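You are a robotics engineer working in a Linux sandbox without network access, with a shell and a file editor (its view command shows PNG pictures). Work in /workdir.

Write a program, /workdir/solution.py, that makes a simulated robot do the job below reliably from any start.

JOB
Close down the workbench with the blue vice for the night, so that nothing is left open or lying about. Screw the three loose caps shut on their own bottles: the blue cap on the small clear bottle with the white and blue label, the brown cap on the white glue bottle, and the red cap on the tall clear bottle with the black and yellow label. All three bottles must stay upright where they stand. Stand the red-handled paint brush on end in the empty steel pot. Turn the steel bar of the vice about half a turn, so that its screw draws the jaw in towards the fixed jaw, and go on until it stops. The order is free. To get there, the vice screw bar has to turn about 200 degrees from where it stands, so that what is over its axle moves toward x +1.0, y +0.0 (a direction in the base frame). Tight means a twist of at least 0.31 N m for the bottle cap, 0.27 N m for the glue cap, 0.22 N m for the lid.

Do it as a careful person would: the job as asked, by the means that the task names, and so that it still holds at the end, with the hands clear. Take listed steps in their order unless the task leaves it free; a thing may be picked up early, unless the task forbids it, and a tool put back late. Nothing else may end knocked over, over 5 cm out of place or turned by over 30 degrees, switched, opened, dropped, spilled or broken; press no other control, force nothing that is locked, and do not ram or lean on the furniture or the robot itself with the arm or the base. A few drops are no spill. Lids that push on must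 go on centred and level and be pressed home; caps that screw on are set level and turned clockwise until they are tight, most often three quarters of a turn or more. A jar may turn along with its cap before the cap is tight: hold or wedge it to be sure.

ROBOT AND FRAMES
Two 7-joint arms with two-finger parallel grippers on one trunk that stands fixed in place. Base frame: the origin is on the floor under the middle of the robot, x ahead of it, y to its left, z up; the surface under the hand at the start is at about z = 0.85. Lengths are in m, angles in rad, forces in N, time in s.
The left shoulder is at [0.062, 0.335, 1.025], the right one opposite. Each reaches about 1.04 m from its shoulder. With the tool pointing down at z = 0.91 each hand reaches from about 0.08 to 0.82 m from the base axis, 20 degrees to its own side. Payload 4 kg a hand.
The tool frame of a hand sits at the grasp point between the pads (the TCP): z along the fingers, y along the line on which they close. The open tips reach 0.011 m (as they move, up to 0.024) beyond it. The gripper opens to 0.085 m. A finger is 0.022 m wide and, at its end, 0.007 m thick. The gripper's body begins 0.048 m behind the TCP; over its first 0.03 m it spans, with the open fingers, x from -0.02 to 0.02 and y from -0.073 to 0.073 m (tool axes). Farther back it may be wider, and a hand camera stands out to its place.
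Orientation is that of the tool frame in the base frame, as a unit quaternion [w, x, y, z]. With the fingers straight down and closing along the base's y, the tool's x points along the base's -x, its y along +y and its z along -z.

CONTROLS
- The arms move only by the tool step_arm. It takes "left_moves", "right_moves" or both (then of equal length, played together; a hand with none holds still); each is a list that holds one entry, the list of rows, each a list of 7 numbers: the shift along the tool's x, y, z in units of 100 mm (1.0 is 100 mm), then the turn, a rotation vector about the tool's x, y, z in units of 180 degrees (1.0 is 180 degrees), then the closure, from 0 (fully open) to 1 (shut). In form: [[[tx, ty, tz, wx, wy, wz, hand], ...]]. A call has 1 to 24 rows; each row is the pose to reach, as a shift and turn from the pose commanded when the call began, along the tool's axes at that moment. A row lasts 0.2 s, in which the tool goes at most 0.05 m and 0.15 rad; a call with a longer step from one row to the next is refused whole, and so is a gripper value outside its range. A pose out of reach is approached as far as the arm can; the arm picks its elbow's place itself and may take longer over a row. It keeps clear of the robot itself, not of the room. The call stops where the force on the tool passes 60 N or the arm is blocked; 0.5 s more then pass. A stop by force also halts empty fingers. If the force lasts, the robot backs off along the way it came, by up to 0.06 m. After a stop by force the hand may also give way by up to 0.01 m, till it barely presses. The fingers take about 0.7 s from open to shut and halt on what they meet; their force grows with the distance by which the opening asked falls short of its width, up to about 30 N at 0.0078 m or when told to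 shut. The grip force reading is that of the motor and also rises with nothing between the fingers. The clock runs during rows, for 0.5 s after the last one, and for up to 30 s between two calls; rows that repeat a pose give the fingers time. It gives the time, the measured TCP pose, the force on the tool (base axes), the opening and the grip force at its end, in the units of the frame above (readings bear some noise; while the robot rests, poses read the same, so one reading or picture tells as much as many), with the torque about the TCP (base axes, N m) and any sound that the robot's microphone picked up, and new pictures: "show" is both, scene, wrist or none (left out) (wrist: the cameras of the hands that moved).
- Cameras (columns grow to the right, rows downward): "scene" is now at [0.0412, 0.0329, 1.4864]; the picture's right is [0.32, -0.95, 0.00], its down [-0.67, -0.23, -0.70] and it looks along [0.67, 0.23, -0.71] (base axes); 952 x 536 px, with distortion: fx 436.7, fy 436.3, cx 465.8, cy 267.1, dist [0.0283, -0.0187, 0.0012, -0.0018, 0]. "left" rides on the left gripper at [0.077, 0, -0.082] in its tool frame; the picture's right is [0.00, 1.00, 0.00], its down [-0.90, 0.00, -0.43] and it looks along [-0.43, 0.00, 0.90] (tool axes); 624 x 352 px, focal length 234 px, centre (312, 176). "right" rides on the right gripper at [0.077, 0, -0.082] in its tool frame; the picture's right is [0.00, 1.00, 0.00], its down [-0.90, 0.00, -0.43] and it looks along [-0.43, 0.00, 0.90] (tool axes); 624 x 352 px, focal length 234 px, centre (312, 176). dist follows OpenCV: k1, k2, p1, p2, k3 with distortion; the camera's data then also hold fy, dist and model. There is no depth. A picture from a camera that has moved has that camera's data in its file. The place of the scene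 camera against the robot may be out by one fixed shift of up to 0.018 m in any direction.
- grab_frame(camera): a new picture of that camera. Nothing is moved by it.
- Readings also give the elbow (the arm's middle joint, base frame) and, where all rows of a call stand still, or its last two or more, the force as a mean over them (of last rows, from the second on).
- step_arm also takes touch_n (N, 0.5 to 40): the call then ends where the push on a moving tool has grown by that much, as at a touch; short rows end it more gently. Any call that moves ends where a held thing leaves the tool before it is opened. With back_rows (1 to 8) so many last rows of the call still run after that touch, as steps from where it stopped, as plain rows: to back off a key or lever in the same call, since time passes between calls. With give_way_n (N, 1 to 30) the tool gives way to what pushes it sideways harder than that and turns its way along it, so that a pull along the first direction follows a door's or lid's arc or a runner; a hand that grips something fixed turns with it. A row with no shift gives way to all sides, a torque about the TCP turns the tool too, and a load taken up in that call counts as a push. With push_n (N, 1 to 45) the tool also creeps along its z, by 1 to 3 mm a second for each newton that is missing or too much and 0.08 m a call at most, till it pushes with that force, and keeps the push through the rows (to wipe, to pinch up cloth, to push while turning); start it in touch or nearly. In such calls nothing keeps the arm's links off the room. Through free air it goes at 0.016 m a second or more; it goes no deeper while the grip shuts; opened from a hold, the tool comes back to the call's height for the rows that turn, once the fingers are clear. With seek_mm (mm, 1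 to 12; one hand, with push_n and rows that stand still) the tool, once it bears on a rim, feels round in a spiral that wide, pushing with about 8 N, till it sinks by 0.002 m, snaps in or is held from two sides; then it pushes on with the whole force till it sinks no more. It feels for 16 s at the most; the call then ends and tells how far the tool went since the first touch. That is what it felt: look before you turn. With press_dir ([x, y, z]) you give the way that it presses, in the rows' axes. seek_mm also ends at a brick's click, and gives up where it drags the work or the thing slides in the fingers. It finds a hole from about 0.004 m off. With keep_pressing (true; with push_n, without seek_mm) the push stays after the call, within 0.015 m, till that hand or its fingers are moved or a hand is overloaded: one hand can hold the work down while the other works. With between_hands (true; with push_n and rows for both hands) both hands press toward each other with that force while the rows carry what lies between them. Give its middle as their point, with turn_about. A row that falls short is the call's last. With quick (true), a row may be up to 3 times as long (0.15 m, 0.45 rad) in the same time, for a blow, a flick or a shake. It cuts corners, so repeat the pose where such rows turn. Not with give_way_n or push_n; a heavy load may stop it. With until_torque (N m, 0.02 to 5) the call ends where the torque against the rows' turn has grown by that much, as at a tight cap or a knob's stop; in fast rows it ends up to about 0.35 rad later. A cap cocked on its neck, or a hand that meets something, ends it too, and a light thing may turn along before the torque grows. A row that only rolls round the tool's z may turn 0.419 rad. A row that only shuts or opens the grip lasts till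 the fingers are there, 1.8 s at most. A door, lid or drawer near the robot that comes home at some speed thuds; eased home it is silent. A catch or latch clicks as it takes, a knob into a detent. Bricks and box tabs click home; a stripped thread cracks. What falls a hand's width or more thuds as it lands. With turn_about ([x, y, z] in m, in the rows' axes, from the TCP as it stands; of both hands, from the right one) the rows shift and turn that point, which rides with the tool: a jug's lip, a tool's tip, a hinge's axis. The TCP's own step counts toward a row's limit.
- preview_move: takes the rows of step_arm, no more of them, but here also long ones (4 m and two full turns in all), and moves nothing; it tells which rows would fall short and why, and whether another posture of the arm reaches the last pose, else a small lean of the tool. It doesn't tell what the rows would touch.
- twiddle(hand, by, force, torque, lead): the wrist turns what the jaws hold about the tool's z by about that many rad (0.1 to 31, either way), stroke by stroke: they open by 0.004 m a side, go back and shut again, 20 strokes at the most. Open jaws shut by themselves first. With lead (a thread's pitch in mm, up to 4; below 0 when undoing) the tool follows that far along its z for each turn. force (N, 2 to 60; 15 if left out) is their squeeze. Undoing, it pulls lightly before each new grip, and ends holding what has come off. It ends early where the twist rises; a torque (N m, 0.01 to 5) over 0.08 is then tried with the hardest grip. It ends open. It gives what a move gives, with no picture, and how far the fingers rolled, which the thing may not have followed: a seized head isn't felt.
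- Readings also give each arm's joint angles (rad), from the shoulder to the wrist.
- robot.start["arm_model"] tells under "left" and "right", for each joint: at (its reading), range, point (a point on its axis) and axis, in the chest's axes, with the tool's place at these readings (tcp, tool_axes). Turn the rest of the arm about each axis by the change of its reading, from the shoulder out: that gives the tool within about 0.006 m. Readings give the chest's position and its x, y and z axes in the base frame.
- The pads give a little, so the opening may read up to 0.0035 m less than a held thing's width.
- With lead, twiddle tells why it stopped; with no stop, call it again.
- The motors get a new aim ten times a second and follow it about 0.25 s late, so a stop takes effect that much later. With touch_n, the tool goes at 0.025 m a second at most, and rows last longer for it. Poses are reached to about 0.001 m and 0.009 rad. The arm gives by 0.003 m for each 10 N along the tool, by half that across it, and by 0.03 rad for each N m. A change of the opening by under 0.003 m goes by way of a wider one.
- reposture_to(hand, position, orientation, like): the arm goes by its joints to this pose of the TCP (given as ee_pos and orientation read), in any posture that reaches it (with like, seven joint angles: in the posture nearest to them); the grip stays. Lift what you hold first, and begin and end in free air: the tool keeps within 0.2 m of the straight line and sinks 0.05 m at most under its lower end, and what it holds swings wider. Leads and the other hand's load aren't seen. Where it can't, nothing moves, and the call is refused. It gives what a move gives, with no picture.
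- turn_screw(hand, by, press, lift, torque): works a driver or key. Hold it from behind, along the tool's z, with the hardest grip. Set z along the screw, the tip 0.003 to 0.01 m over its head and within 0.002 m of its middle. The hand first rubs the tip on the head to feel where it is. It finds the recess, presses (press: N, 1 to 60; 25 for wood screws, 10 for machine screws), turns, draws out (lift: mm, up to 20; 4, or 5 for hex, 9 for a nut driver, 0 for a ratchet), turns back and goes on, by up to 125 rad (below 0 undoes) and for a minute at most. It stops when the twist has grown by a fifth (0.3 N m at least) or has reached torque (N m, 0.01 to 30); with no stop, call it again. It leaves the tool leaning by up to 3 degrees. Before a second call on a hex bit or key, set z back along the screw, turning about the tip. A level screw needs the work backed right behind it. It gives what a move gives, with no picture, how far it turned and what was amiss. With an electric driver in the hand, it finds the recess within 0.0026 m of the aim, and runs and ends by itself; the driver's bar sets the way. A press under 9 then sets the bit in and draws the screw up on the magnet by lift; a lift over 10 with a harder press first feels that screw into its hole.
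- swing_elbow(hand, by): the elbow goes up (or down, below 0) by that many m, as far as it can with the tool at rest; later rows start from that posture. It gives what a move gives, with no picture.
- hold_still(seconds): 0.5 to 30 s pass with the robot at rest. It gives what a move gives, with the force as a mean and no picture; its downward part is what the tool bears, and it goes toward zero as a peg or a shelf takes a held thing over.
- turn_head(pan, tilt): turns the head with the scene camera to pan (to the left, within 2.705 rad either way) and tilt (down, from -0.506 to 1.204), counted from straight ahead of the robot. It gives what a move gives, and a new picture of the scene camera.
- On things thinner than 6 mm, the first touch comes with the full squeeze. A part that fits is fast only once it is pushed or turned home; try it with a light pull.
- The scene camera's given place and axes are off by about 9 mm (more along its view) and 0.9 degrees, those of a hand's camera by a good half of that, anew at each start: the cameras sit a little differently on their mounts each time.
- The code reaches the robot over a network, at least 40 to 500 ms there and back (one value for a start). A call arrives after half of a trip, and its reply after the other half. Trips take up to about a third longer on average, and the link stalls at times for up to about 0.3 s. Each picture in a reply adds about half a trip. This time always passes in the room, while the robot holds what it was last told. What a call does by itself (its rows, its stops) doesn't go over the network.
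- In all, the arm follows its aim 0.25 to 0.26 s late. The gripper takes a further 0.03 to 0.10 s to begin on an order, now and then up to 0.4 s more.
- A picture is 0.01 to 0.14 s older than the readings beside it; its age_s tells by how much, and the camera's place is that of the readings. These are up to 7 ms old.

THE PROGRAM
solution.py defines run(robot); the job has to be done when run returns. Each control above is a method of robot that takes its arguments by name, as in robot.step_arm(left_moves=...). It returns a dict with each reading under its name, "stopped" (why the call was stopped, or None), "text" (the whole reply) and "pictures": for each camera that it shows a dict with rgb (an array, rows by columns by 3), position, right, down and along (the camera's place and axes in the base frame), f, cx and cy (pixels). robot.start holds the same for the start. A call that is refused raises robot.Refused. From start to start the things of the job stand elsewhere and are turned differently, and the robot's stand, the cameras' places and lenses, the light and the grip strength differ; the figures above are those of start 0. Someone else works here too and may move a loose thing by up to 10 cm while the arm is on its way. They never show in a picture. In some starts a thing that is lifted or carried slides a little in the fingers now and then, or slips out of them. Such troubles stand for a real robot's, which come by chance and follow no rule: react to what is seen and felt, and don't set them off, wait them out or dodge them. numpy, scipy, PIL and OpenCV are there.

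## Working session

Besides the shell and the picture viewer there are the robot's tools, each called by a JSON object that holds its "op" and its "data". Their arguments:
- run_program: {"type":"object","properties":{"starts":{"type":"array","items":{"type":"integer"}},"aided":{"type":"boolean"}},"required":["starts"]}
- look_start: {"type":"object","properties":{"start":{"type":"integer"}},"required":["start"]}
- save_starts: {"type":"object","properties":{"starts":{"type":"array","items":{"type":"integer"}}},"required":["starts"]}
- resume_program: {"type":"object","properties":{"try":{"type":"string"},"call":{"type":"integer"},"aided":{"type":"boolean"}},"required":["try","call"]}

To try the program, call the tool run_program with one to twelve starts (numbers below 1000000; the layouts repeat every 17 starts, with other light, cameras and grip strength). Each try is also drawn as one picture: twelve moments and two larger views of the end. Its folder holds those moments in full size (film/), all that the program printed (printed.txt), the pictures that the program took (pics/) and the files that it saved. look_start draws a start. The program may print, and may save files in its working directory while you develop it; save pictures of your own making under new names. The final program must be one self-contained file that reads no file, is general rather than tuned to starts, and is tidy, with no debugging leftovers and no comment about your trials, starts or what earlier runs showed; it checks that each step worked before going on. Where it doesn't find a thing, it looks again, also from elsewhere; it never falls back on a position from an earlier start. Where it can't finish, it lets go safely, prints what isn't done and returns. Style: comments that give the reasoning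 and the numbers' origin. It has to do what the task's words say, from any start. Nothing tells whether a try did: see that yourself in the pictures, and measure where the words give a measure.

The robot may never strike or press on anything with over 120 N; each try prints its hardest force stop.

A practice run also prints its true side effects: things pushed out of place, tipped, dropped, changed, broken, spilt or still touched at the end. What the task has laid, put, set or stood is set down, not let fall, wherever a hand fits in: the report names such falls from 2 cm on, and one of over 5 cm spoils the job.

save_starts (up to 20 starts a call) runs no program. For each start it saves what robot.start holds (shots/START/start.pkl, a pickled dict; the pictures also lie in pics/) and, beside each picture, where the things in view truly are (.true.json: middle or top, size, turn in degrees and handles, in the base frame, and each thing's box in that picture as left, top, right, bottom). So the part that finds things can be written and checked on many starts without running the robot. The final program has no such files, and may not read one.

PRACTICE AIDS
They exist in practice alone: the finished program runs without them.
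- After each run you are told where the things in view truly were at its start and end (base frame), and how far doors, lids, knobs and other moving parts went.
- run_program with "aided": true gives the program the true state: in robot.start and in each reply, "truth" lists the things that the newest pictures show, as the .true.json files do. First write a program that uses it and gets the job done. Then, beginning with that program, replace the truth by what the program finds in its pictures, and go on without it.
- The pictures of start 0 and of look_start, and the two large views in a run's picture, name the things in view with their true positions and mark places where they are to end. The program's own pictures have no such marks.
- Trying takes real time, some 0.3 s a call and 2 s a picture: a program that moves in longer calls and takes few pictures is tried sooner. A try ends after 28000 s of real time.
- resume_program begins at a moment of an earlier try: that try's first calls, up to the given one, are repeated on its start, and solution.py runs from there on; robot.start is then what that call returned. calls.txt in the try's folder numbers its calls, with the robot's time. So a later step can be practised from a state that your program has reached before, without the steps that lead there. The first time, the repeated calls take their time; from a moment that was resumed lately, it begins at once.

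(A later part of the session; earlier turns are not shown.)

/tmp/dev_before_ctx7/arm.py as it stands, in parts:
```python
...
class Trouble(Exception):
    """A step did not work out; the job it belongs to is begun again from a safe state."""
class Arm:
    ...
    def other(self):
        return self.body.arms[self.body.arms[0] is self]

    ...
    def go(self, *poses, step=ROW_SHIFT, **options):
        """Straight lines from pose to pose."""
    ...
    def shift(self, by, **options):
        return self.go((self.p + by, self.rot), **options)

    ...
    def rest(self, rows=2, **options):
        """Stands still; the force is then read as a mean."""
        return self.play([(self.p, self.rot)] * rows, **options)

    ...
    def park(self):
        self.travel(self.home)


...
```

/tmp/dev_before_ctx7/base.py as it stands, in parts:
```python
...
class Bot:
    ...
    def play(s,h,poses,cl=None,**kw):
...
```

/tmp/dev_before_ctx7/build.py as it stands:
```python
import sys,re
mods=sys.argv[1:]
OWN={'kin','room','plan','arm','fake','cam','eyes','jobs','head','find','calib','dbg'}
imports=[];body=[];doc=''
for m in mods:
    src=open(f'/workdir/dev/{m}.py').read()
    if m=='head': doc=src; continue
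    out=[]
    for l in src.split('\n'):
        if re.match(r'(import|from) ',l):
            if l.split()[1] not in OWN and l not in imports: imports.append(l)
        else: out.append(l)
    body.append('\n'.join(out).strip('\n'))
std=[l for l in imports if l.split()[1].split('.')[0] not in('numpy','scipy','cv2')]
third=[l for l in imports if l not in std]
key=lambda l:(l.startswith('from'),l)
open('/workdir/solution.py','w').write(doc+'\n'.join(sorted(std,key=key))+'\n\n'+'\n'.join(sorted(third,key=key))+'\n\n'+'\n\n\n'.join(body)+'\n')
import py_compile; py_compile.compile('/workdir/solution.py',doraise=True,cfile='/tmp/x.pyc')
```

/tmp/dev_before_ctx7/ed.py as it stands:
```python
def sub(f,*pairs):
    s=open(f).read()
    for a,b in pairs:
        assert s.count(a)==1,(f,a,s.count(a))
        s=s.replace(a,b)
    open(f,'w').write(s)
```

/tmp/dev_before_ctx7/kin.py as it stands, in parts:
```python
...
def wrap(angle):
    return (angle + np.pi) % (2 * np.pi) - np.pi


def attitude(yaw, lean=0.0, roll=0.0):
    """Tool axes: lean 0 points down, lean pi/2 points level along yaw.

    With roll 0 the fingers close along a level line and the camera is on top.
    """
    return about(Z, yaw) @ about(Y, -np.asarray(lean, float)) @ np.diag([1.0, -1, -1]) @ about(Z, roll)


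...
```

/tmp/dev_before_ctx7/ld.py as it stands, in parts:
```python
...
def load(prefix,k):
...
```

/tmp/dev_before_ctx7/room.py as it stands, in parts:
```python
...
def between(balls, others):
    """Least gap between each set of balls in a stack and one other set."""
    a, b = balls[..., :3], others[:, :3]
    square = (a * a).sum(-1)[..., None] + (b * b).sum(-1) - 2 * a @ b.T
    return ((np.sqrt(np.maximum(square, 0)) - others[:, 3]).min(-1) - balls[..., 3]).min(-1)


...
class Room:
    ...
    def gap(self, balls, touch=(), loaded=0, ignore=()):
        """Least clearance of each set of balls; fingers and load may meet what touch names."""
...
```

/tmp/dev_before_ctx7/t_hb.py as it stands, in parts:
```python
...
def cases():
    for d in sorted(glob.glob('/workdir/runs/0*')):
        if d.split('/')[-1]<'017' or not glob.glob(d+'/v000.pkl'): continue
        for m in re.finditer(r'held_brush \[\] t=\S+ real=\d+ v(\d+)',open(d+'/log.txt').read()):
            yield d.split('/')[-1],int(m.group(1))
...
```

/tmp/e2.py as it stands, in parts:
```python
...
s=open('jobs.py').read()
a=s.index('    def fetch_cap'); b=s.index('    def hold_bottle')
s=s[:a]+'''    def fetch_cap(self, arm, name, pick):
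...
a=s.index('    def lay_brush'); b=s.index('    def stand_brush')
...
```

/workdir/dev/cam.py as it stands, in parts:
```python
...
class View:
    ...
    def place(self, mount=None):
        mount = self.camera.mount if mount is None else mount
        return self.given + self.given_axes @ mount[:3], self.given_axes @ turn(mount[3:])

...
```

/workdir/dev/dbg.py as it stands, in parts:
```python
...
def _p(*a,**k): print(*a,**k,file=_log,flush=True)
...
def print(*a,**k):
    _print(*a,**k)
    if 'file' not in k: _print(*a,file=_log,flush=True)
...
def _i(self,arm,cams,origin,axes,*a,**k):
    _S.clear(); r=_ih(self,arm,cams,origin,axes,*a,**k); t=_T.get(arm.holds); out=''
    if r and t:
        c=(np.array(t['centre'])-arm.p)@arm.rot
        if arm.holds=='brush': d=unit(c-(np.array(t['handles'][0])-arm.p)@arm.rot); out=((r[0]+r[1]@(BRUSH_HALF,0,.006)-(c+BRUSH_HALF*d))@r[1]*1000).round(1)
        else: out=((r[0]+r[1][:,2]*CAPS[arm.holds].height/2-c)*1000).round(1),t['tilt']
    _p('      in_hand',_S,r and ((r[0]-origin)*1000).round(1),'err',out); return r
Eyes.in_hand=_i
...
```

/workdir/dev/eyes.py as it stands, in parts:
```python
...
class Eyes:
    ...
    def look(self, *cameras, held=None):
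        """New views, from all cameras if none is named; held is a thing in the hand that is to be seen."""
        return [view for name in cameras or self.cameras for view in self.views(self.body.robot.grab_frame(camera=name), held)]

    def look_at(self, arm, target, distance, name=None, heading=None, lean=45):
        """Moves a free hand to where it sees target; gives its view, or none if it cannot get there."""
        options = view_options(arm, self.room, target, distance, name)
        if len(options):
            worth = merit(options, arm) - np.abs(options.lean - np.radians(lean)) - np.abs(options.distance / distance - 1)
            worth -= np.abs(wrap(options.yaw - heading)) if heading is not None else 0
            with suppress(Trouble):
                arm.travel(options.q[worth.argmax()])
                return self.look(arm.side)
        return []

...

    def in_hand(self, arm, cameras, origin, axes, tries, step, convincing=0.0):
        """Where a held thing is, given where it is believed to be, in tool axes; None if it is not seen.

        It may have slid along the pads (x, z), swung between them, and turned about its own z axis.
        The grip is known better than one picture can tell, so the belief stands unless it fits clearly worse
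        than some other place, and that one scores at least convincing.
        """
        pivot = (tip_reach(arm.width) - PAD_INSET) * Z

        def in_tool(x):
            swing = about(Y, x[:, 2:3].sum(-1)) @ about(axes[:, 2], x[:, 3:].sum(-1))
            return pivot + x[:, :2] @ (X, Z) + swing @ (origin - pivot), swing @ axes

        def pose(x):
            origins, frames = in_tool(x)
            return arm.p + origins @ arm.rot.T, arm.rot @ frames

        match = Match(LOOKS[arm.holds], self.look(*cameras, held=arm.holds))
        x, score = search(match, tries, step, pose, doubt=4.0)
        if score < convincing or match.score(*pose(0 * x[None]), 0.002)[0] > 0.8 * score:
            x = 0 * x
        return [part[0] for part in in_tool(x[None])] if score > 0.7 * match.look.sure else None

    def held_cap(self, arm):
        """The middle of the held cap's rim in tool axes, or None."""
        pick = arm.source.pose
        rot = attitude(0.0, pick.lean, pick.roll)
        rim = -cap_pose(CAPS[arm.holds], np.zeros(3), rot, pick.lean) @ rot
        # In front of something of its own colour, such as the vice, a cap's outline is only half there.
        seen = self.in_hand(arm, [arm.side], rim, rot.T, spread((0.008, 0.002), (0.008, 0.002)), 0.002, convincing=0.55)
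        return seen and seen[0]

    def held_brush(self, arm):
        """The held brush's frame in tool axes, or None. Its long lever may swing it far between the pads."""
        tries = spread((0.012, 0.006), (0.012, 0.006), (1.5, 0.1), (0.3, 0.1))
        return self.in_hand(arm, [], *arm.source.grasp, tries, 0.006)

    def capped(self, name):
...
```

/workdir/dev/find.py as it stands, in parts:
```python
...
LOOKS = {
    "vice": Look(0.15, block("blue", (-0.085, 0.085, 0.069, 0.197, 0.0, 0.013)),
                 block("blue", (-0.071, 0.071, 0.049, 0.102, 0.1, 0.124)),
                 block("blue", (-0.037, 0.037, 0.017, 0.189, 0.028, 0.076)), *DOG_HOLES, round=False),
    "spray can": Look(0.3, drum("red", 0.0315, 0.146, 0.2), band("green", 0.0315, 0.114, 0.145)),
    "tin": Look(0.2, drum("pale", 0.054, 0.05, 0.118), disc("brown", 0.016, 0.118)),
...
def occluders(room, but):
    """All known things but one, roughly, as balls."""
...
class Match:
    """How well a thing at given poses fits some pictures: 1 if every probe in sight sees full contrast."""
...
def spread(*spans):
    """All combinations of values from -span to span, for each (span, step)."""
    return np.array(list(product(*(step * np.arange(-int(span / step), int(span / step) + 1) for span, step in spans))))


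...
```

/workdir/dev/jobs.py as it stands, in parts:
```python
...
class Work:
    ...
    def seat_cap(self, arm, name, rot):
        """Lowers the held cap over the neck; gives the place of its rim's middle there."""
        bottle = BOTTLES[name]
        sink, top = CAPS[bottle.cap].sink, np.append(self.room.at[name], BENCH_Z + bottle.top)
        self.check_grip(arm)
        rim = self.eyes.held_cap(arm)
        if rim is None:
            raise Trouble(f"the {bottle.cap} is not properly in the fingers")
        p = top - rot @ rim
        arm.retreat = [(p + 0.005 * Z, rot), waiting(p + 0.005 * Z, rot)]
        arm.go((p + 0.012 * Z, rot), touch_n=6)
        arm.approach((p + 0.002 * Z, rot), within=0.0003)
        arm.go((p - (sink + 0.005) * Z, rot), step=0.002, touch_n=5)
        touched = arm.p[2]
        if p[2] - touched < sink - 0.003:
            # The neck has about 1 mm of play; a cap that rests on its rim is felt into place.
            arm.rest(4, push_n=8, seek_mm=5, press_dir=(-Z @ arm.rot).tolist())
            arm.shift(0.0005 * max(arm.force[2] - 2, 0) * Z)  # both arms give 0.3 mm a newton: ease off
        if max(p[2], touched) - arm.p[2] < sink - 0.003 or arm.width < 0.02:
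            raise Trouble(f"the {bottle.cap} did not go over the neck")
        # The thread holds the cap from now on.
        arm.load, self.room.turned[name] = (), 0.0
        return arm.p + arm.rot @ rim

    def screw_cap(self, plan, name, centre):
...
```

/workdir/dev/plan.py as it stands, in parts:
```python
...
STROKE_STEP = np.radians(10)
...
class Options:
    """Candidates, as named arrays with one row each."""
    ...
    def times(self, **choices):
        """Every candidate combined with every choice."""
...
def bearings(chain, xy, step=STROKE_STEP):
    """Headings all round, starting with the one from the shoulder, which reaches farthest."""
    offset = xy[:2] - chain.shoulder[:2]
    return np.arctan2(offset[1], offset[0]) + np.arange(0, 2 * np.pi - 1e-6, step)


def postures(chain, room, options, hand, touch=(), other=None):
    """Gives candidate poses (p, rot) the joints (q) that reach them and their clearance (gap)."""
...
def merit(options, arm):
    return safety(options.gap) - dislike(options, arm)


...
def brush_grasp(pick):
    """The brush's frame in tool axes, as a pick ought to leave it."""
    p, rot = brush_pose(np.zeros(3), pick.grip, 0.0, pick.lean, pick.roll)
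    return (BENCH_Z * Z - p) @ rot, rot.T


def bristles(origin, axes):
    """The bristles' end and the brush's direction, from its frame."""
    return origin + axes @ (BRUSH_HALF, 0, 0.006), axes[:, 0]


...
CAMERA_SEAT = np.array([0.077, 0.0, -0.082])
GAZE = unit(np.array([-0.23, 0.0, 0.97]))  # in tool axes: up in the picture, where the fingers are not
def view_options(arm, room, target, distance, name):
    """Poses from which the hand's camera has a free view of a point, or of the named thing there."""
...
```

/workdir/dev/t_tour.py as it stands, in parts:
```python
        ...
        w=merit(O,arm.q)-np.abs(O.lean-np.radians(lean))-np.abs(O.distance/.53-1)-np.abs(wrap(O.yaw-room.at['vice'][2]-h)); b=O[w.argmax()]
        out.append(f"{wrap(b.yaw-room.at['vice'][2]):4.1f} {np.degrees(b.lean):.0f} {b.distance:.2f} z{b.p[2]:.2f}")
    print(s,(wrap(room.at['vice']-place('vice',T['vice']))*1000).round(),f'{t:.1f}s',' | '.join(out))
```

View /workdir/dev/v.jpg

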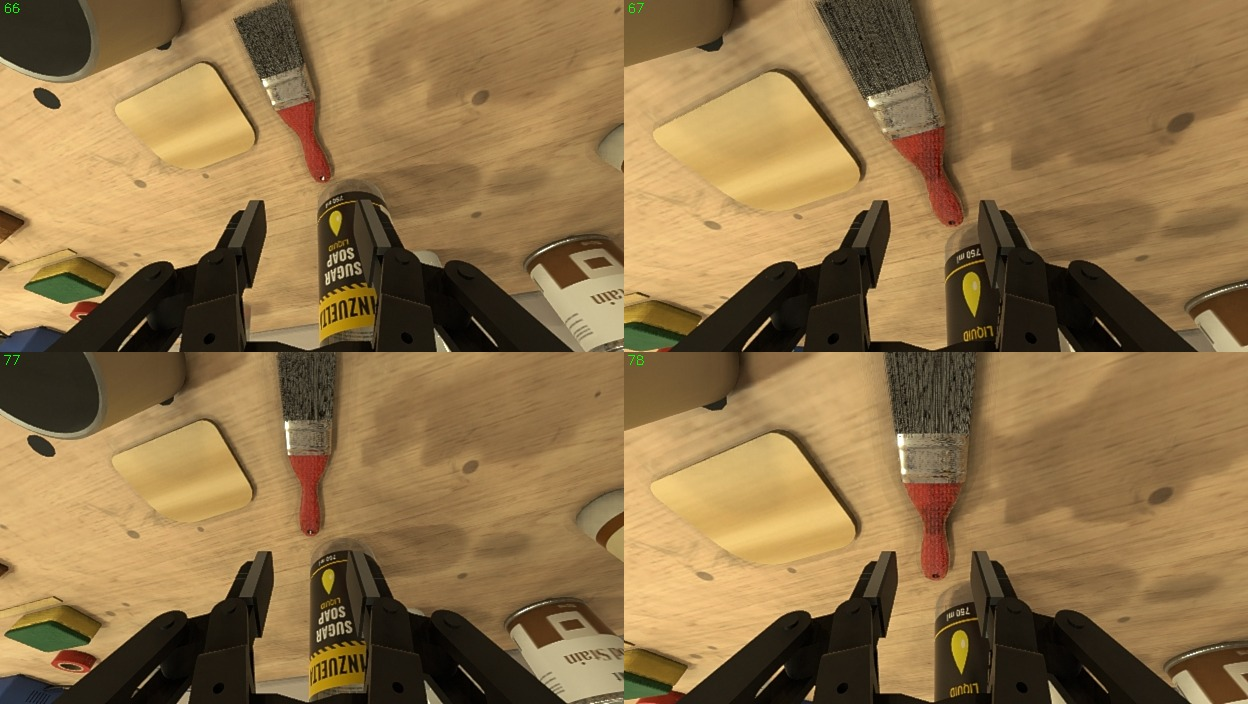

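{"op": "run_program", "data": {"starts": [113,114,115,116,19,20,23], "aided": true}}

```text
start 113: the program ran to its end; ended at 493 s after 316 calls; force stops 0; side effects: none; picture: runs/023_start113/film.png
truly, at the start (base frame, m): alcohol bottle middle [0.6, 0.279, 0.924], turned 4.0 degrees; round glue bottle middle [0.468, 0.173, 0.914], turned 69.0 degrees; sugar soap bottle middle [0.812, 0.335, 0.971], turned 141.0 degrees; paint brush middle [0.589, 0.03, 0.856], turned -13.0 degrees; brush pot middle [0.823, 0.203, 0.89], turned 115.0 degrees; vice screw bar middle [0.43, -0.149, 0.896], turned to 200.0 degrees (shut 0.0, open 200.0); vice jaw middle [0.43, -0.074, 0.92], slid to 0.0033 (shut 0.0, open 0.08); glue cap middle [0.56, 0.164, 0.858], turned -90.0 degrees; wood stain tin middle [0.5, 0.425, 0.909], turned -10.0 degrees; bottle cap middle [0.65, 0.164, 0.858], turned -90.0 degrees
truly, at the end (base frame, m): alcohol bottle middle [0.601, 0.279, 0.924], turned 4.0 degrees; round glue bottle middle [0.468, 0.172, 0.914], turned 69.0 degrees; sugar soap bottle middle [0.814, 0.334, 0.971], turned 140.0 degrees; paint brush middle [0.825, 0.201, 0.931], turned 63.0 degrees; brush pot middle [0.823, 0.203, 0.89], turned 115.0 degrees; foam model stand middle [1.614, -1.463, 0.943], turned -90.0 degrees; vice screw bar middle [0.43, -0.145, 0.896], turned to -0.0 degrees (shut 0.0, open 200.0); glue cap middle [0.468, 0.172, 0.974], turned 109.0 degrees
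truly, parts that move: vice screw bar turns from 0 (shut) to 200 (open) degrees: 200 at the start, -0 to 200 on the way, -0 at the end; vice jaw slides from 0 (shut) to 80 (open) mm: 3.3 at the start, -0 to 3.3 on the way, -0 at the end; left side bench drawer slides from 0 (shut) to 385 (open) mm: 0 at the start, 0 to 0 on the way, 0 at the end
Done: closing the glue bottle.
Done: closing the small bottle.
Done: closing the tall bottle.
Done: standing the brush in the pot.
Done: closing the vice.
All five jobs are done.

start 114: the program ran to its end; ended at 482 s after 291 calls; force stops 0; side effects: none; picture: runs/023_start114/film.png
truly, at the start (base frame, m): alcohol bottle middle [0.596, 0.384, 0.924], turned -139.0 degrees; round glue bottle middle [0.399, 0.268, 0.914], turned 95.0 degrees; sugar soap bottle middle [0.804, 0.276, 0.971], turned 59.0 degrees; paint brush middle [0.634, -0.009, 0.856], turned -100.0 degrees; brush pot middle [0.739, -0.006, 0.89], turned -61.0 degrees; foam model stand middle [1.564, -1.463, 0.943], turned -90.0 degrees; vice screw bar middle [0.38, -0.149, 0.896], turned to 200.0 degrees (shut 0.0, open 200.0); vice jaw middle [0.38, -0.074, 0.92], slid to 0.0033 (shut 0.0, open 0.08); glue cap middle [0.403, 0.12, 0.858], turned -90.0 degrees; bottle cap middle [0.493, 0.12, 0.858], turned -90.0 degrees; lid middle [0.583, 0.12, 0.861], turned -90.0 degrees; wood stain tin middle [0.45, 0.425, 0.909], turned -10.0 degrees
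truly, at the end (base frame, m): alcohol bottle middle [0.596, 0.383, 0.924], turned -140.0 degrees; round glue bottle middle [0.4, 0.268, 0.914], turned 95.0 degrees; sugar soap bottle middle [0.805, 0.276, 0.971], turned 58.0 degrees; paint brush middle [0.739, -0.007, 0.931], turned -26.0 degrees; brush pot middle [0.739, -0.006, 0.89], turned -61.0 degrees; foam model stand middle [1.564, -1.463, 0.943], turned -90.0 degrees; vice screw bar middle [0.38, -0.145, 0.896], turned to -0.0 degrees (shut 0.0, open 200.0); glue cap middle [0.4, 0.268, 0.974], turned 54.0 degrees
truly, parts that move: vice screw bar turns from 0 (shut) to 200 (open) degrees: 200 at the start, -0 to 200 on the way, -0 at the end; vice jaw slides from 0 (shut) to 80 (open) mm: 3.3 at the start, -0 to 3.3 on the way, -0 at the end; left side bench drawer slides from 0 (shut) to 385 (open) mm: 0 at the start, 0 to 0 on the way, 0 at the end
Done: closing the glue bottle.
Done: closing the small bottle.
Done: closing the tall bottle.
Done: standing the brush in the pot.
Done: closing the vice.
All five jobs are done.

start 115: the program ran to its end; ended at 559 s after 310 calls; force stops 0; side effects: none; picture: runs/023_start115/film.png
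truly, at the start (base frame, m): alcohol bottle middle [0.607, 0.369, 0.924], turned 32.0 degrees; round glue bottle middle [0.278, 0.265, 0.914], turned -3.0 degrees; sugar soap bottle middle [0.816, 0.322, 0.971], turned 155.0 degrees; paint brush middle [0.501, 0.044, 0.856], turned 92.0 degrees; brush pot middle [0.62, 0.02, 0.89], turned -170.0 degrees; foam model stand middle [1.565, -1.412, 0.943], turned -90.0 degrees; vice screw bar middle [0.38, -0.098, 0.896], turned to 200.0 degrees (shut 0.0, open 200.0); vice jaw middle [0.38, -0.024, 0.92], slid to 0.0033 (shut 0.0, open 0.08); wood stain tin middle [0.45, 0.475, 0.909], turned -10.0 degrees; bottle cap middle [0.477, 0.17, 0.858], turned -90.0 degrees; glue cap middle [0.387, 0.17, 0.858], turned -90.0 degrees; lid middle [0.567, 0.17, 0.861], turned -90.0 degrees; lid middle [0.75, 0.495, 1.023], turned -10.0 degrees
truly, at the end (base frame, m): alcohol bottle middle [0.607, 0.369, 0.924], turned 32.0 degrees; round glue bottle middle [0.279, 0.265, 0.914], turned -4.0 degrees; sugar soap bottle middle [0.817, 0.322, 0.971], turned 155.0 degrees; paint brush middle [0.624, 0.037, 0.924], turned -102.0 degrees; brush pot middle [0.62, 0.02, 0.89], turned -170.0 degrees; foam model stand middle [1.565, -1.412, 0.943], turned -90.0 degrees; vice screw bar middle [0.38, -0.095, 0.896], turned to -0.0 degrees (shut 0.0, open 200.0); glue cap middle [0.279, 0.265, 0.974], turned 54.0 degrees
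truly, parts that move: vice screw bar turns from 0 (shut) to 200 (open) degrees: 200 at the start, -0 to 200 on the way, -0 at the end; vice jaw slides from 0 (shut) to 80 (open) mm: 3.3 at the start, -0 to 3.3 on the way, 0 at the end; left side bench drawer slides from 0 (shut) to 385 (open) mm: 0 at the start, 0 to 0 on the way, 0 at the end
Done: closing the glue bottle.
Done: closing the small bottle.
Done: closing the tall bottle.
Done: standing the brush in the pot.
Done: closing the vice.
All five jobs are done.

start 116: the program ran to its end; ended at 571 s after 343 calls; force stops 0; side effects: none; picture: runs/023_start116/film.png
truly, at the start (base frame, m): alcohol bottle middle [0.699, 0.23, 0.924], turned 68.0 degrees; round glue bottle middle [0.684, 0.335, 0.914], turned 104.0 degrees; sugar soap bottle middle [0.912, 0.214, 0.971], turned 31.0 degrees; paint brush middle [0.67, -0.004, 0.856], turned 123.0 degrees; brush pot middle [0.899, 0.097, 0.89], turned -152.0 degrees; foam model stand middle [1.564, -1.463, 0.943], turned -90.0 degrees; vice screw bar middle [0.38, -0.149, 0.896], turned to 200.0 degrees (shut 0.0, open 200.0); vice jaw middle [0.38, -0.074, 0.92], slid to 0.0033 (shut 0.0, open 0.08); wood stain tin middle [0.45, 0.425, 0.909], turned -10.0 degrees
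truly, at the end (base frame, m): alcohol bottle middle [0.699, 0.23, 0.924], turned 68.0 degrees; round glue bottle middle [0.684, 0.335, 0.914], turned 105.0 degrees; sugar soap bottle middle [0.913, 0.214, 0.971], turned 30.0 degrees; paint brush middle [0.911, 0.099, 0.931], turned 172.0 degrees; brush pot middle [0.899, 0.097, 0.89], turned -152.0 degrees; foam model stand middle [1.564, -1.463, 0.943], turned -90.0 degrees; vice screw bar middle [0.38, -0.145, 0.896], turned to -0.0 degrees (shut 0.0, open 200.0)
truly, parts that move: vice screw bar turns from 0 (shut) to 200 (open) degrees: 200 at the start, -0 to 200 on the way, -0 at the end; vice jaw slides from 0 (shut) to 80 (open) mm: 3.3 at the start, -0 to 3.3 on the way, -0 at the end; left side bench drawer slides from 0 (shut) to 385 (open) mm: 0 at the start, 0 to 0 on the way, 0 at the end
Done: closing the glue bottle.
Done: closing the small bottle.
Done: closing the tall bottle.
While standing the brush in the pot: the brush is not quite as it was seen before.
Done: standing the brush in the pot.
Done: closing the vice.
All five jobs are done.

start 19: the program ran to its end; ended at 579 s after 305 calls; force stops 0; side effects: none; picture: runs/023_start19/film.png
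truly, at the start (base frame, m): alcohol bottle middle [0.503, 0.249, 0.924], turned 59.0 degrees; round glue bottle middle [0.269, 0.291, 0.914], turned 0.0 degrees; sugar soap bottle middle [0.737, 0.246, 0.971], turned -110.0 degrees; paint brush middle [0.571, 0.011, 0.856], turned -153.0 degrees; brush pot middle [0.838, 0.204, 0.89], turned 82.0 degrees; vice screw bar middle [0.38, -0.149, 0.896], turned to 200.0 degrees (shut 0.0, open 200.0); vice jaw middle [0.38, -0.074, 0.92], slid to 0.0033 (shut 0.0, open 0.08); wood stain tin middle [0.45, 0.425, 0.909], turned -10.0 degrees; glue cap middle [0.413, 0.12, 0.858], turned -90.0 degrees; bottle cap middle [0.503, 0.12, 0.858], turned -90.0 degrees; lid middle [0.593, 0.12, 0.861], turned -90.0 degrees
truly, at the end (base frame, m): alcohol bottle middle [0.504, 0.248, 0.924], turned 58.0 degrees; round glue bottle middle [0.269, 0.291, 0.914], turned -1.0 degrees; sugar soap bottle middle [0.737, 0.247, 0.971], turned -110.0 degrees; paint brush middle [0.832, 0.187, 0.923], turned 69.0 degrees; brush pot middle [0.838, 0.204, 0.89], turned 82.0 degrees; foam model stand middle [1.564, -1.463, 0.943], turned -90.0 degrees; vice screw bar middle [0.38, -0.145, 0.896], turned to -0.0 degrees (shut 0.0, open 200.0); bottle cap middle [0.504, 0.248, 0.994], turned 51.0 degrees; glue cap middle [0.269, 0.291, 0.974], turned 20.0 degrees
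truly, parts that move: vice screw bar turns from 0 (shut) to 200 (open) degrees: 200 at the start, -0 to 200 on the way, -0 at the end; vice jaw slides from 0 (shut) to 80 (open) mm: 3.3 at the start, -0 to 3.3 on the way, -0 at the end; left side bench drawer slides from 0 (shut) to 385 (open) mm: 0 at the start, 0 to 0 on the way, 0 at the end
Done: closing the glue bottle.
Done: closing the small bottle.
Done: closing the tall bottle.
Done: standing the brush in the pot.
Done: closing the vice.
All five jobs are done.

start 20: the program ran to its end; ended at 558 s after 343 calls; force stops 0; side effects: none; picture: runs/023_start20/film.png
truly, at the start (base frame, m): alcohol bottle middle [0.643, 0.362, 0.924], turned -124.0 degrees; round glue bottle middle [0.368, 0.234, 0.914], turned 0.0 degrees; sugar soap bottle middle [0.95, 0.198, 0.971], turned -72.0 degrees; paint brush middle [0.539, 0.022, 0.856], turned -144.0 degrees; brush pot middle [0.818, 0.044, 0.89], turned -119.0 degrees; vice screw bar middle [0.38, -0.149, 0.896], turned to 200.0 degrees (shut 0.0, open 200.0); vice jaw middle [0.38, -0.074, 0.92], slid to 0.0033 (shut 0.0, open 0.08); wood stain tin middle [0.45, 0.425, 0.909], turned -10.0 degrees
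truly, at the end (base frame, m): alcohol bottle middle [0.644, 0.363, 0.924], turned -125.0 degrees; round glue bottle middle [0.369, 0.233, 0.914], turned 1.0 degrees; sugar soap bottle middle [0.952, 0.197, 0.971], turned -72.0 degrees; paint brush middle [0.816, 0.044, 0.931], turned 8.0 degrees; brush pot middle [0.818, 0.044, 0.89], turned -119.0 degrees; foam model stand middle [1.564, -1.463, 0.943], turned -90.0 degrees; vice screw bar middle [0.38, -0.145, 0.896], turned to -0.0 degrees (shut 0.0, open 200.0); glue cap middle [0.369, 0.233, 0.974], turned 2.0 degrees
truly, parts that move: vice screw bar turns from 0 (shut) to 200 (open) degrees: 200 at the start, -0 to 200 on the way, -0 at the end; vice jaw slides from 0 (shut) to 80 (open) mm: 3.3 at the start, -0 to 3.3 on the way, -0 at the end; left side bench drawer slides from 0 (shut) to 385 (open) mm: 0 at the start, 0 to 0 on the way, 0 at the end
Done: closing the glue bottle.
Done: closing the small bottle.
Done: closing the tall bottle.
While standing the brush in the pot: the left arm was stopped on its way: stopped (left hand): the held thing left the tool; the commanded pose is now the measured one.
Done: standing the brush in the pot.
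Done: closing the vice.
All five jobs are done.

start 23: the program ran to its end; ended at 789 s after 417 calls; force stops 0; side effects: none; picture: runs/023_start23/film.png
truly, at the start (base frame, m): alcohol bottle middle [0.573, 0.318, 0.924], turned -82.0 degrees; round glue bottle middle [0.417, 0.236, 0.914], turned 70.0 degrees; sugar soap bottle middle [0.714, 0.33, 0.971], turned -174.0 degrees; paint brush middle [0.554, 0.031, 0.856], turned -161.0 degrees; brush pot middle [0.891, 0.26, 0.89], turned 39.0 degrees; vice screw bar middle [0.38, -0.099, 0.896], turned to 200.0 degrees (shut 0.0, open 200.0); vice jaw middle [0.38, -0.024, 0.92], slid to 0.0033 (shut 0.0, open 0.08); wood stain tin middle [0.45, 0.475, 0.909], turned -10.0 degrees; glue cap middle [0.422, 0.17, 0.858], turned -90.0 degrees; bottle cap middle [0.512, 0.17, 0.858], turned -90.0 degrees
truly, at the end (base frame, m): alcohol bottle middle [0.574, 0.318, 0.924], turned -82.0 degrees; round glue bottle middle [0.418, 0.235, 0.914], turned 65.0 degrees; sugar soap bottle middle [0.715, 0.331, 0.971], turned -174.0 degrees; paint brush middle [0.879, 0.247, 0.923], turned 49.0 degrees; brush pot middle [0.891, 0.26, 0.89], turned 39.0 degrees; foam model stand middle [1.564, -1.413, 0.943], turned -90.0 degrees; vice screw bar middle [0.38, -0.095, 0.896], turned to -0.0 degrees (shut 0.0, open 200.0); glue cap middle [0.418, 0.235, 0.974], turned 101.0 degrees; bottle cap middle [0.574, 0.318, 0.994], turned 35.0 degrees
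truly, parts that move: vice screw bar turns from 0 (shut) to 200 (open) degrees: 200 at the start, -0 to 200 on the way, -0 at the end; vice jaw slides from 0 (shut) to 80 (open) mm: 3.3 at the start, -0 to 3.3 on the way, -0 at the end; left side bench drawer slides from 0 (shut) to 385 (open) mm: 0 at the start, 0 to 0 on the way, 0 at the end
While closing the glue bottle: the left hand did not get to its place.
Done: closing the glue bottle.
Done: closing the small bottle.
Done: closing the tall bottle.
While standing the brush in the pot: the brush has slipped out of the fingers.
While standing the brush in the pot: the brush met the pot's rim.
Done: standing the brush in the pot.
Done: closing the vice.
All five jobs are done.
```

```bash
cd /workdir; sed -n 17,62p runs/023_start23/log.txt | cut -c1-230; echo ...; grep -A45 "Done: closing the tall" runs/023_start23/log.txt | cut -c1-230; echo; grep -A14 "Done: closing the tall" runs/023_start116/log.txt | cut -c1-200
```

```text
      hunt blue cap 11v s=0.68/0.55 True err [-0.6  0.6]
      hunt brown cap 11v s=0.66/0.42 True err [-0.9  0.9]
  survey [] t=46.4 real=120 v10 None
  glance [] t=46.4 real=19 v13 None
      confirm brown cap 1v s=0.78/0.72 True err [-1.2  0.4]
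  tell_ends ['brown cap'] t=85.5 real=0 v14 None
  pinpoint ['brown cap'] t=85.5 real=1 v14 left [0.4321 0.1551 0.9607] w 0.0483 True
      confirm brown cap 1v s=0.79/0.74 True err [-1.2  0.9]
  tell_ends ['brown cap'] t=89.0 real=0 v15 None
  pinpoint ['brown cap'] t=89.0 real=2 v15 left [0.4272 0.1638 0.9055] w 0.0483 True
  fetch_cap ['brown cap'] t=95.5 real=21 v15 left [0.4296 0.1576 0.9607] w 0.0296 None
  ready_cap ['glue bottle'] t=95.5 real=30 v15 sc 8.0 turn left yaw -125 lean 15 roll -180 stroke 70 gap 19 | hold yaw 18 lean 76 roll 0 h 0.066 in 0.016 gap 31
      confirm glue bottle 1v s=0.36 True err [-0.4 -0.7]
  pinpoint ['glue bottle'] t=102.0 real=2 v16 left [0.4272 0.2525 1.0934] w 0.0296 True
      confirm glue bottle 1v s=0.38 True err [-0.9 -0.7]
  pinpoint ['glue bottle'] t=113.1 real=1 v17 right [0.3421 0.2121 0.9346] w 0.0852 True
  hold_bottle ['glue bottle'] t=124.3 real=31 v17 right [0.4114 0.2339 0.9173] w 0.0513 None
      confirm glue bottle 1v s=0.32 True err [-0.2 -0.9]
      in_hand ['0.58'] [0. 0. 0.] err (array([-1.8,  0.2,  0.8]), 0)
  held_cap [] t=124.3 real=1 v19 left [0.4273 0.2524 1.0934] w 0.0296 [0.0035 0.     0.0278]
    stop: 136.3 stopped in row 5 (left hand): the force on the tool changed by as much as was asked; the commanded pose now li [array([-0.2,  0. ,  0.4]), array([-0.1, -0.2,  0.4])]
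    text: 154.2 the left tool went since the first touch: [0.0028, -0.0056, 0.0001]
  seat_cap ['glue bottle'] t=155.2 real=50 v19 left [0.4215 0.2319 0.9963] w 0.0296 [0.4194 0.2291 0.9685]
[-0.03][0.03]  !screw_cap: the left hand did not get to its place
While closing the glue bottle: the left hand did not get to its place.
  glance [] t=181.1 real=4 v22 None
      score 0.55
  capped ['glue bottle'] t=181.1 real=3 v25 True
  ready_cap ['glue bottle'] t=181.1 real=7 v25 sc 5.4 turn left yaw -125 lean 15 roll -180 stroke 70 gap 19 | hold yaw 18 lean 76 roll 0 h 0.066 in 0.016 gap 31
      confirm glue bottle 1v s=0.48 True err [-0.4 -0.9]
  pinpoint ['glue bottle'] t=195.8 real=2 v26 left [0.4276 0.2508 1.0935] w 0.0485 True
      confirm glue bottle 1v s=0.44 True err [ 0.1 -0.4]
  pinpoint ['glue bottle'] t=211.0 real=1 v27 right [0.3421 0.211  0.9353] w 0.0853 True
  hold_bottle ['glue bottle'] t=224.2 real=30 v27 right [0.4136 0.2343 0.917 ] w 0.0506 None
      confirm glue bottle 1v s=0.46 True err [-0.2 -0.9]
[-0.02][0.04][0.02][0.04][0.01][0.03][0.05][0.05][-0.03][0.00][0.01][0.00][0.04][0.04][0.00][0.04][0.04][0.00][0.01][-0.01][-0.01][-0.02][0.01][0.00][0.03][0.03][0.13][0.25][0.35][0.38][-0.04][0.45]  screw_cap ['glue bottle'] t=29
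      score 0.59
  capped ['glue bottle'] t=302.1 real=8 v31 True
Done: closing the glue bottle.
  glance [] t=318.6 real=7 v34 None
      confirm blue cap 1v s=0.78/0.46 True err [-0.8  1.1]
  tell_ends ['blue cap'] t=331.9 real=0 v35 None
  pinpoint ['blue cap'] t=331.9 real=2 v35 left [0.5075 0.19   0.9605] w 0.0478 True
      confirm blue cap 1v s=0.79/0.55 True err [-0.8  1.3]
  tell_ends ['blue cap'] t=335.4 real=0 v36 None
  pinpoint ['blue cap'] t=335.4 real=2 v36 left [0.5096 0.1806 0.907 ] w 0.0478 True
...
Done: closing the tall bottle.
  glance [] t=566.0 real=4 v60 None
      confirm brush 1v s=0.50 True err [ 1.1  0.1 -5.2]
  pinpoint ['brush'] t=574.5 real=1 v61 left [0.6194 0.0541 0.9783] w 0.0432 True
      confirm brush 1v s=0.57 True err [-3.2 -1.4 -5.2]
  pinpoint ['brush'] t=578.5 real=1 v62 left [0.613  0.0509 0.9112] w 0.0432 True
  fetch_brush [] t=585.5 real=16 v62 left [0.6171 0.0541 0.979 ] w 0.0001 None
While standing the brush in the pot: the brush has slipped out of the fingers.
  glance [] t=591.2 real=4 v65 None
  potted [] t=591.2 real=3 v68 False
      potted ['0.00']
      hunt brush 3v s=0.47 True err [0.2 1.1 0. ]
      confirm brush 1v s=0.53 True err [-3.  -1.2  0. ]
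  pinpoint ['brush'] t=603.5 real=1 v72 left [0.6298 0.0522 0.9788] w 0.0432 True
      confirm brush 1v s=0.58 True err [-3.8 -1.4  0. ]
  pinpoint ['brush'] t=608.7 real=1 v73 left [0.6166 0.0471 0.913 ] w 0.0432 True
  fetch_brush [] t=616.5 real=19 v73 left [0.6235 0.0504 0.9782] w 0.0216 None
      in_hand ['0.52'] [0. 0. 0.] err [ 4.6  2.6 -1.9]
  held_brush [] t=616.5 real=5 v76 left [0.6235 0.0504 0.9782] w 0.0216 2
      confirm pot 1v s=0.16 False err [-0.1 -0.5]
      confirm pot 3v s=0.58 True err [-0.1 -0.5]
  pinpoint ['pot'] t=624.5 real=5 v79 left [0.874  0.2451 1.0999] w 0.0216 True
      in_hand ['0.31'] [ 1.5 -3.5 -5.1] err [ 2.4 -6.8 14. ]
  held_brush [] t=624.5 real=5 v82 left [0.874  0.2451 1.0999] w 0.0216 2
    stop: 632.8 stopped in row 1 (left hand): the force on the tool changed by as much as was asked; the commanded pose now li [array([-0.4,  0.4,  0.7]), array([-0.3, -0.7,  0.4])]
  lower [] t=632.8 real=3 v82 left [0.8705 0.2453 1.0529] w 0.0216 0.07370151176746242
While standing the brush in the pot: the brush met the pot's rim.
    stop: 658.6 stopped in row 5 (left hand): the force on the tool changed by as much as was asked; the commanded pose now li [array([ 0.4, -0.2,  1.2]), array([-0.2, -0.6, -0.2])]
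  lower [] t=658.6 real=14 v82 left [0.505  0.1468 0.8783] w 0.0216 0.00028328228723140114
  lay_brush [] t=674.0 real=45 v82 left [0.3866 0.2788 1.3945] w 0.0435 None
  glance [] t=674.0 real=3 v85 None
      confirm brush 1v s=0.43 True err [-0.4  0.3  3.6]
  pinpoint ['brush'] t=685.9 real=1 v86 right [0.489  0.1466 0.9785] w 0.0441 True
      confirm brush 1v s=0.45 True err [-1.2  0.3  9. ]
  pinpoint ['brush'] t=689.9 real=1 v87 right [0.4961 0.1465 0.9133] w 0.0441 True
  fetch_brush [] t=695.7 real=18 v87 right [0.4865 0.1476 0.9776] w 0.0217 None
      in_hand ['0.38'] [0. 0. 0.] err [-1.1 -1.3  8.8]
  held_brush [] t=695.7 real=5 v90 right [0.4865 0.1476 0.9776] w 0.0217 2
      confirm pot 1v s=0.15 False err [-0.1 -0.5]
      confirm pot 3v s=0.55 True err [-0.1 -0.5]
  pinpoint ['pot'] t=705.9 real=5 v93 right [0.8771 0.2428 1.1003] w 0.0217 True
      in_hand ['0.33'] [0. 0. 0.] err [-1.9 -0.3  9.3]
  held_brush [] t=705.9 real=6 v96 right [0.8771 0.2428 1.1003] w 0.0217 2
    stop: 725.4 stopped in row 5 (right hand): the force on the tool changed by as much as was asked; the commanded pose now l [array([ 0.4,  0.3, -0.2]), array([0.6, 0.6, 2. ])]
  lower [] t=725.4 real=10 v96 right [0.8764 0.2431 0.9881] w 0.0217 0.0029273040898376568
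  potted [] t=729.5 real=4 v99 True

Done: closing the tall bottle.
  glance [] t=449.8 real=4 v49 None
      confirm brush 1v s=0.68 True err [ 0.2 -0.5  0.1]
  pinpoint ['brush'] t=458.8 real=1 v50 right [ 0.6858 -0.0294  0.9782] w 0.0433 True
   MOVED brush [ 0.67   -0.004   2.1468] [0.693  0.054  1.9897] t 462.5 [array([0.3869, 0.2791, 1.3937]), array([ 0.6929, -0.0401,  0.9101])]
      confirm brush 1v s=0.00 False err [-22.8 -58.5 157.2]
      confirm brush 3v s=-0.00 False err [-22.8 -58.5 157.2]
      hunt brush 3v s=0.27 True err [-0.4 -2.   4. ]
  pinpoint ['brush'] t=462.5 real=5 v53 right [ 0.6929 -0.0401  0.9101] w 0.0433 True
  !fetch_brush: the brush is not quite as it was seen before
While standing the brush in the pot: the brush is not quite as it was seen before.
  glance [] t=470.9 real=4 v56 None
      confirm brush 1v s=0.66 True err [-0.7  1.3 -3.5]
  pinpoint ['brush'] t=480.4 real=1 v57 right [ 0.7183 -0.0305  0.9748] w 0.0512 True
      confirm brush 1v s=0.65 True err [ -0.2   0.5 -11. ]
```

```bash
cd /workdir/dev; python3 - <<'E'
from ed import sub
sub('jobs.py',
('''        arm.go((p - (sink + 0.005) * Z, rot), step=0.002, touch_n=5)
        touched = arm.p[2]
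        if p[2] - touched < sink - 0.003:
            # The neck has about 1 mm of play; a cap that rests on its rim is felt into place.
            arm.rest(4, push_n=8, seek_mm=5, press_dir=(-Z @ arm.rot).tolist())
            arm.shift(0.0005 * max(arm.force[2] - 2, 0) * Z)  # both arms give 0.3 mm a newton: ease off
        if max(p[2], touched) - arm.p[2] < sink - 0.003 or arm.width < 0.02:
            raise Trouble(f"the {bottle.cap} did not go over the neck")
        # The thread holds the cap from now on.
        arm.load, self.room.turned[name] = (), 0.0
        return arm.p + arm.rot @ rim
''','''        down = (p - (sink + 0.005) * Z, rot)
        arm.go(down, step=0.002, touch_n=5)
        touched = arm.p[2]
        if p[2] - touched < sink - 0.003:
            # The neck has about 1 mm of play. A cap that rests on its rim is felt into place; one that is
            # well over it only rubs, and needs another push.
            if p[2] - touched < 0.004:
                arm.rest(4, push_n=8, seek_mm=5, press_dir=(-Z @ arm.rot).tolist())
            else:
                arm.go(down, step=0.002, touch_n=4)
            arm.shift(0.0004 * (arm.force - 2 * Z))  # the two arms together give 0.4 mm a newton: ease off
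        if max(p[2], touched) - arm.p[2] < sink - 0.004 or arm.width < 0.02:
            raise Trouble(f"the {bottle.cap} did not go over the neck")
        # The thread holds the cap from now on. Its axis has been seen and felt, each to about 1.5 mm.
        arm.load, self.room.turned[name] = (), 0.0
        felt = arm.p + arm.rot @ rim
        return np.append(top[:2] + 0.5 * np.clip(felt - top, -0.003, 0.003)[:2], felt[2])
'''))
sub('eyes.py',
('''        """Moves a free hand to where it sees target; gives its view, or none if it cannot get there."""''',
 '''        """Moves a free hand to where it sees the named thing at target; gives its view, or none if it cannot get there."""'''),
("                return self.look(arm.side)\n        return []","                return self.look(arm.side, held=name)\n        return []"),
("def in_hand(self, arm, cameras, origin,","def in_hand(self, arm, views, origin,"),
("match = Match(LOOKS[arm.holds], self.look(*cameras, held=arm.holds))","match = Match(LOOKS[arm.holds], views, occluders(self.room, arm.holds))"),
('''        seen = self.in_hand(arm, [arm.side], rim, rot.T, spread((0.008, 0.002), (0.008, 0.002)), 0.002, convincing=0.55)
''','''        views, tries = self.look(arm.side, held=arm.holds), spread((0.008, 0.002), (0.008, 0.002))
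        seen = self.in_hand(arm, views, rim, rot.T, tries, 0.002, convincing=0.55)
'''),
('''        return self.in_hand(arm, [], *arm.source.grasp, tries, 0.006)
''','''        views, (tip, along) = self.look(held="brush"), bristles(*arm.source.grasp)
        grasp = self.in_hand(arm, views, *arm.source.grasp, tries, 0.006)
        if grasp is None or np.linalg.norm(bristles(*grasp)[0] - tip) > 0.006:
            # From the hand's own camera a swing looks much like a slide, so the other hand looks from the side.
            side = arm.rot[:, 1] * np.sign(arm.rot[:, 1] @ (arm.p - arm.other.chain.shoulder))
            ferrule = arm.p + arm.rot @ (tip - 0.05 * along)
            views += self.look_at(arm.other, ferrule, 0.42, "brush", np.arctan2(side[1], side[0]), lean=65)
            arm.other.park()
            grasp = self.in_hand(arm, views, *arm.source.grasp, tries, 0.006)
        return grasp
'''))
sub('dbg.py',("_p('      in_hand',_S,","_p('      in_hand',len(cams),_S,"))
E
python3 build.py kin room plan arm cam find eyes jobs dbg; grep -n " 624\.\| 616\.\| 12[0-9]\.\| 13[0-9]\." ../runs/023_start23/calls.txt | tr '\n' ';'
cat > t_x.py <<'E'
# is a side view available in the recorded situations?
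from t_hb import cases
from ld import *
import time
for run,k in list(cases()):
    try: s=load(run,k)
    except Exception: continue
    arm=s.arms[[a.holds for a in s.arms].index('brush')]
    if arm.source is None: continue
    tip,along=bristles(*brush_grasp(arm.source.pose)); t=time.time()
    side = arm.rot[:, 1] * np.sign(arm.rot[:, 1] @ (arm.p - arm.other.chain.shoulder)); h=np.arctan2(side[1],side[0])
    o=view_options(arm.other,s.room,arm.p+arm.rot@(tip-.05*along),.42,'brush')
    if not len(o): print(run[9:],k,'none',end='; '); continue
    w=merit(o,arm.other)-np.abs(o.lean-np.radians(65))-np.abs(o.distance/.42-1)-np.abs(wrap(o.yaw-h)); b=o[w.argmax()]
    print(run[9:],k,len(o),int(np.degrees(wrap(b.yaw-h))),int(np.degrees(b.lean)),f'{b.distance:.2f}',end='; ')
E
OMP_NUM_THREADS=1 python3 t_x.py
```

```text
42:42 120.3 s step_arm;43:43 121.3 s step_arm;44:44 122.3 s step_arm;45:45 124.3 s step_arm;46:46 124.6 s grab_frame;47:47 125.1 s grab_frame;48:48 129.2 s step_arm;49:49 130.5 s step_arm;50:50 131.5 s step_arm;51:51 132.5 s step_arm;52:52 133.5 s step_arm;53:53 134.6 s step_arm;54:54 136.3 s step_arm;328:328 616.5 s step_arm;329:329 616.8 s grab_frame;333:333 624.5 s reposture_to;334:334 624.8 s grab_frame;102 56 44 -1 65 0.42; 102 62 24 1 65 0.42; 103 194 88 -25 65 0.42; 103 200 none; 104 63 64 9 65 0.42; 104 69 none; 109 54 29 -14 65 0.42; 109 60 6 -40 65 0.50; 110 62 85 12 25 0.42; 110 68 25 4 65 0.50; 112 67 106 1 65 0.42; 112 98 102 -1 65 0.42; 112 105 none; 103 56 90 -25 65 0.42; 103 62 none; 100 54 66 -46 65 0.50; 100 60 none; 101 58 97 -5 65 0.42; 101 65 none; 105 54 87 -29 65 0.50; 105 60 none; 106 54 27 -25 65 0.42; 106 59 none; 106 65 5 -5 65 0.50; 107 56 none; 107 62 35 -2 65 0.42; 107 76 53 6 65 0.42; 107 82 41 -2 65 0.42; 108 56 102 -12 65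 0.42; 108 62 none; 111 56 4 -27 65 0.42; 111 81 28 -10 65 0.42; 111 87 36 1 65 0.42; 113 56 none; 113 62 6 15 65 0.42; 114 54 100 0 65 0.42; 114 60 25 1 65 0.50; 115 56 28 -10 65 0.42; 115 62 28 4 65 0.42; 116 61 81 -8 65 0.42; 116 67 12 64 65 0.42; 19 56 65 8 65 0.42; 19 62 none; 20 56 87 -28 65 0.50; 20 70 95 -26 65 0.42; 20 76 8 -33 65 0.50; 23 76 106 -11 65 0.42; 23 82 none; 23 90 16 10 25 0.42; 23 96 7 34 65 0.50; 
```

```bash
cd /workdir/dev; cat > t_y.py <<'E'
from ld import *
for run,k in [('023_start23',82),('021_start100',60),('021_start107',56),('021_start105',60)]:
    s=load(run,k); arm=s.arms[[a.holds for a in s.arms].index('brush')]; o=arm.other; room=s.room
    tip,along=bristles(*brush_grasp(arm.source.pose))
    for back in (0.05,0.02):
      for distance in (0.42,0.55):
        target=arm.p+arm.rot@(tip-back*along)
        options = Options().times(yaw=bearings(o.chain, target, 2 * STROKE_STEP), lean=np.radians([25, 45, 65]),distance=distance * np.array([1.0, 0.85, 1.2]))
        options.rot = attitude(options.yaw, options.lean)
        eye = target - options.distance[:, None] * (options.rot @ GAZE)
        options.p = eye - options.rot @ CAMERA_SEAT
        line = target + np.linspace(0.1, 0.8, 12)[:, None] * (eye - target)[:, None]
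        line = np.concatenate([line, np.full((len(eye), 12, 1), 0.02)], -1)
        a,b=room.gap(line, ignore=('brush', "bench", "clutter"))>0, between(line, arm.balls)>0
        ps=postures(o.chain, room, options, o.hand, other=arm.balls)
        print(run,back,distance,a.sum(),b.sum(),(a&b).sum(),len(ps),len(view_options(o,room,target,distance,'brush')))
E
OMP_NUM_THREADS=1 python3 t_y.py
```

```text
023_start23 0.05 0.42 158 13 9 0 0
023_start23 0.05 0.55 152 53 43 25 0
023_start23 0.02 0.42 159 13 11 19 0
023_start23 0.02 0.55 151 37 27 39 0
021_start100 0.05 0.42 158 13 9 102 0
021_start100 0.05 0.55 149 48 35 96 0
021_start100 0.02 0.42 160 15 13 100 3
021_start100 0.02 0.55 152 41 31 88 3
021_start107 0.05 0.42 162 32 32 137 0
021_start107 0.05 0.55 162 63 63 76 0
021_start107 0.02 0.42 162 62 62 138 6
021_start107 0.02 0.55 162 108 108 80 0
021_start105 0.05 0.42 162 13 13 106 0
021_start105 0.05 0.55 162 49 49 124 2
021_start105 0.02 0.42 162 16 16 120 8
021_start105 0.02 0.55 162 41 41 134 6
```

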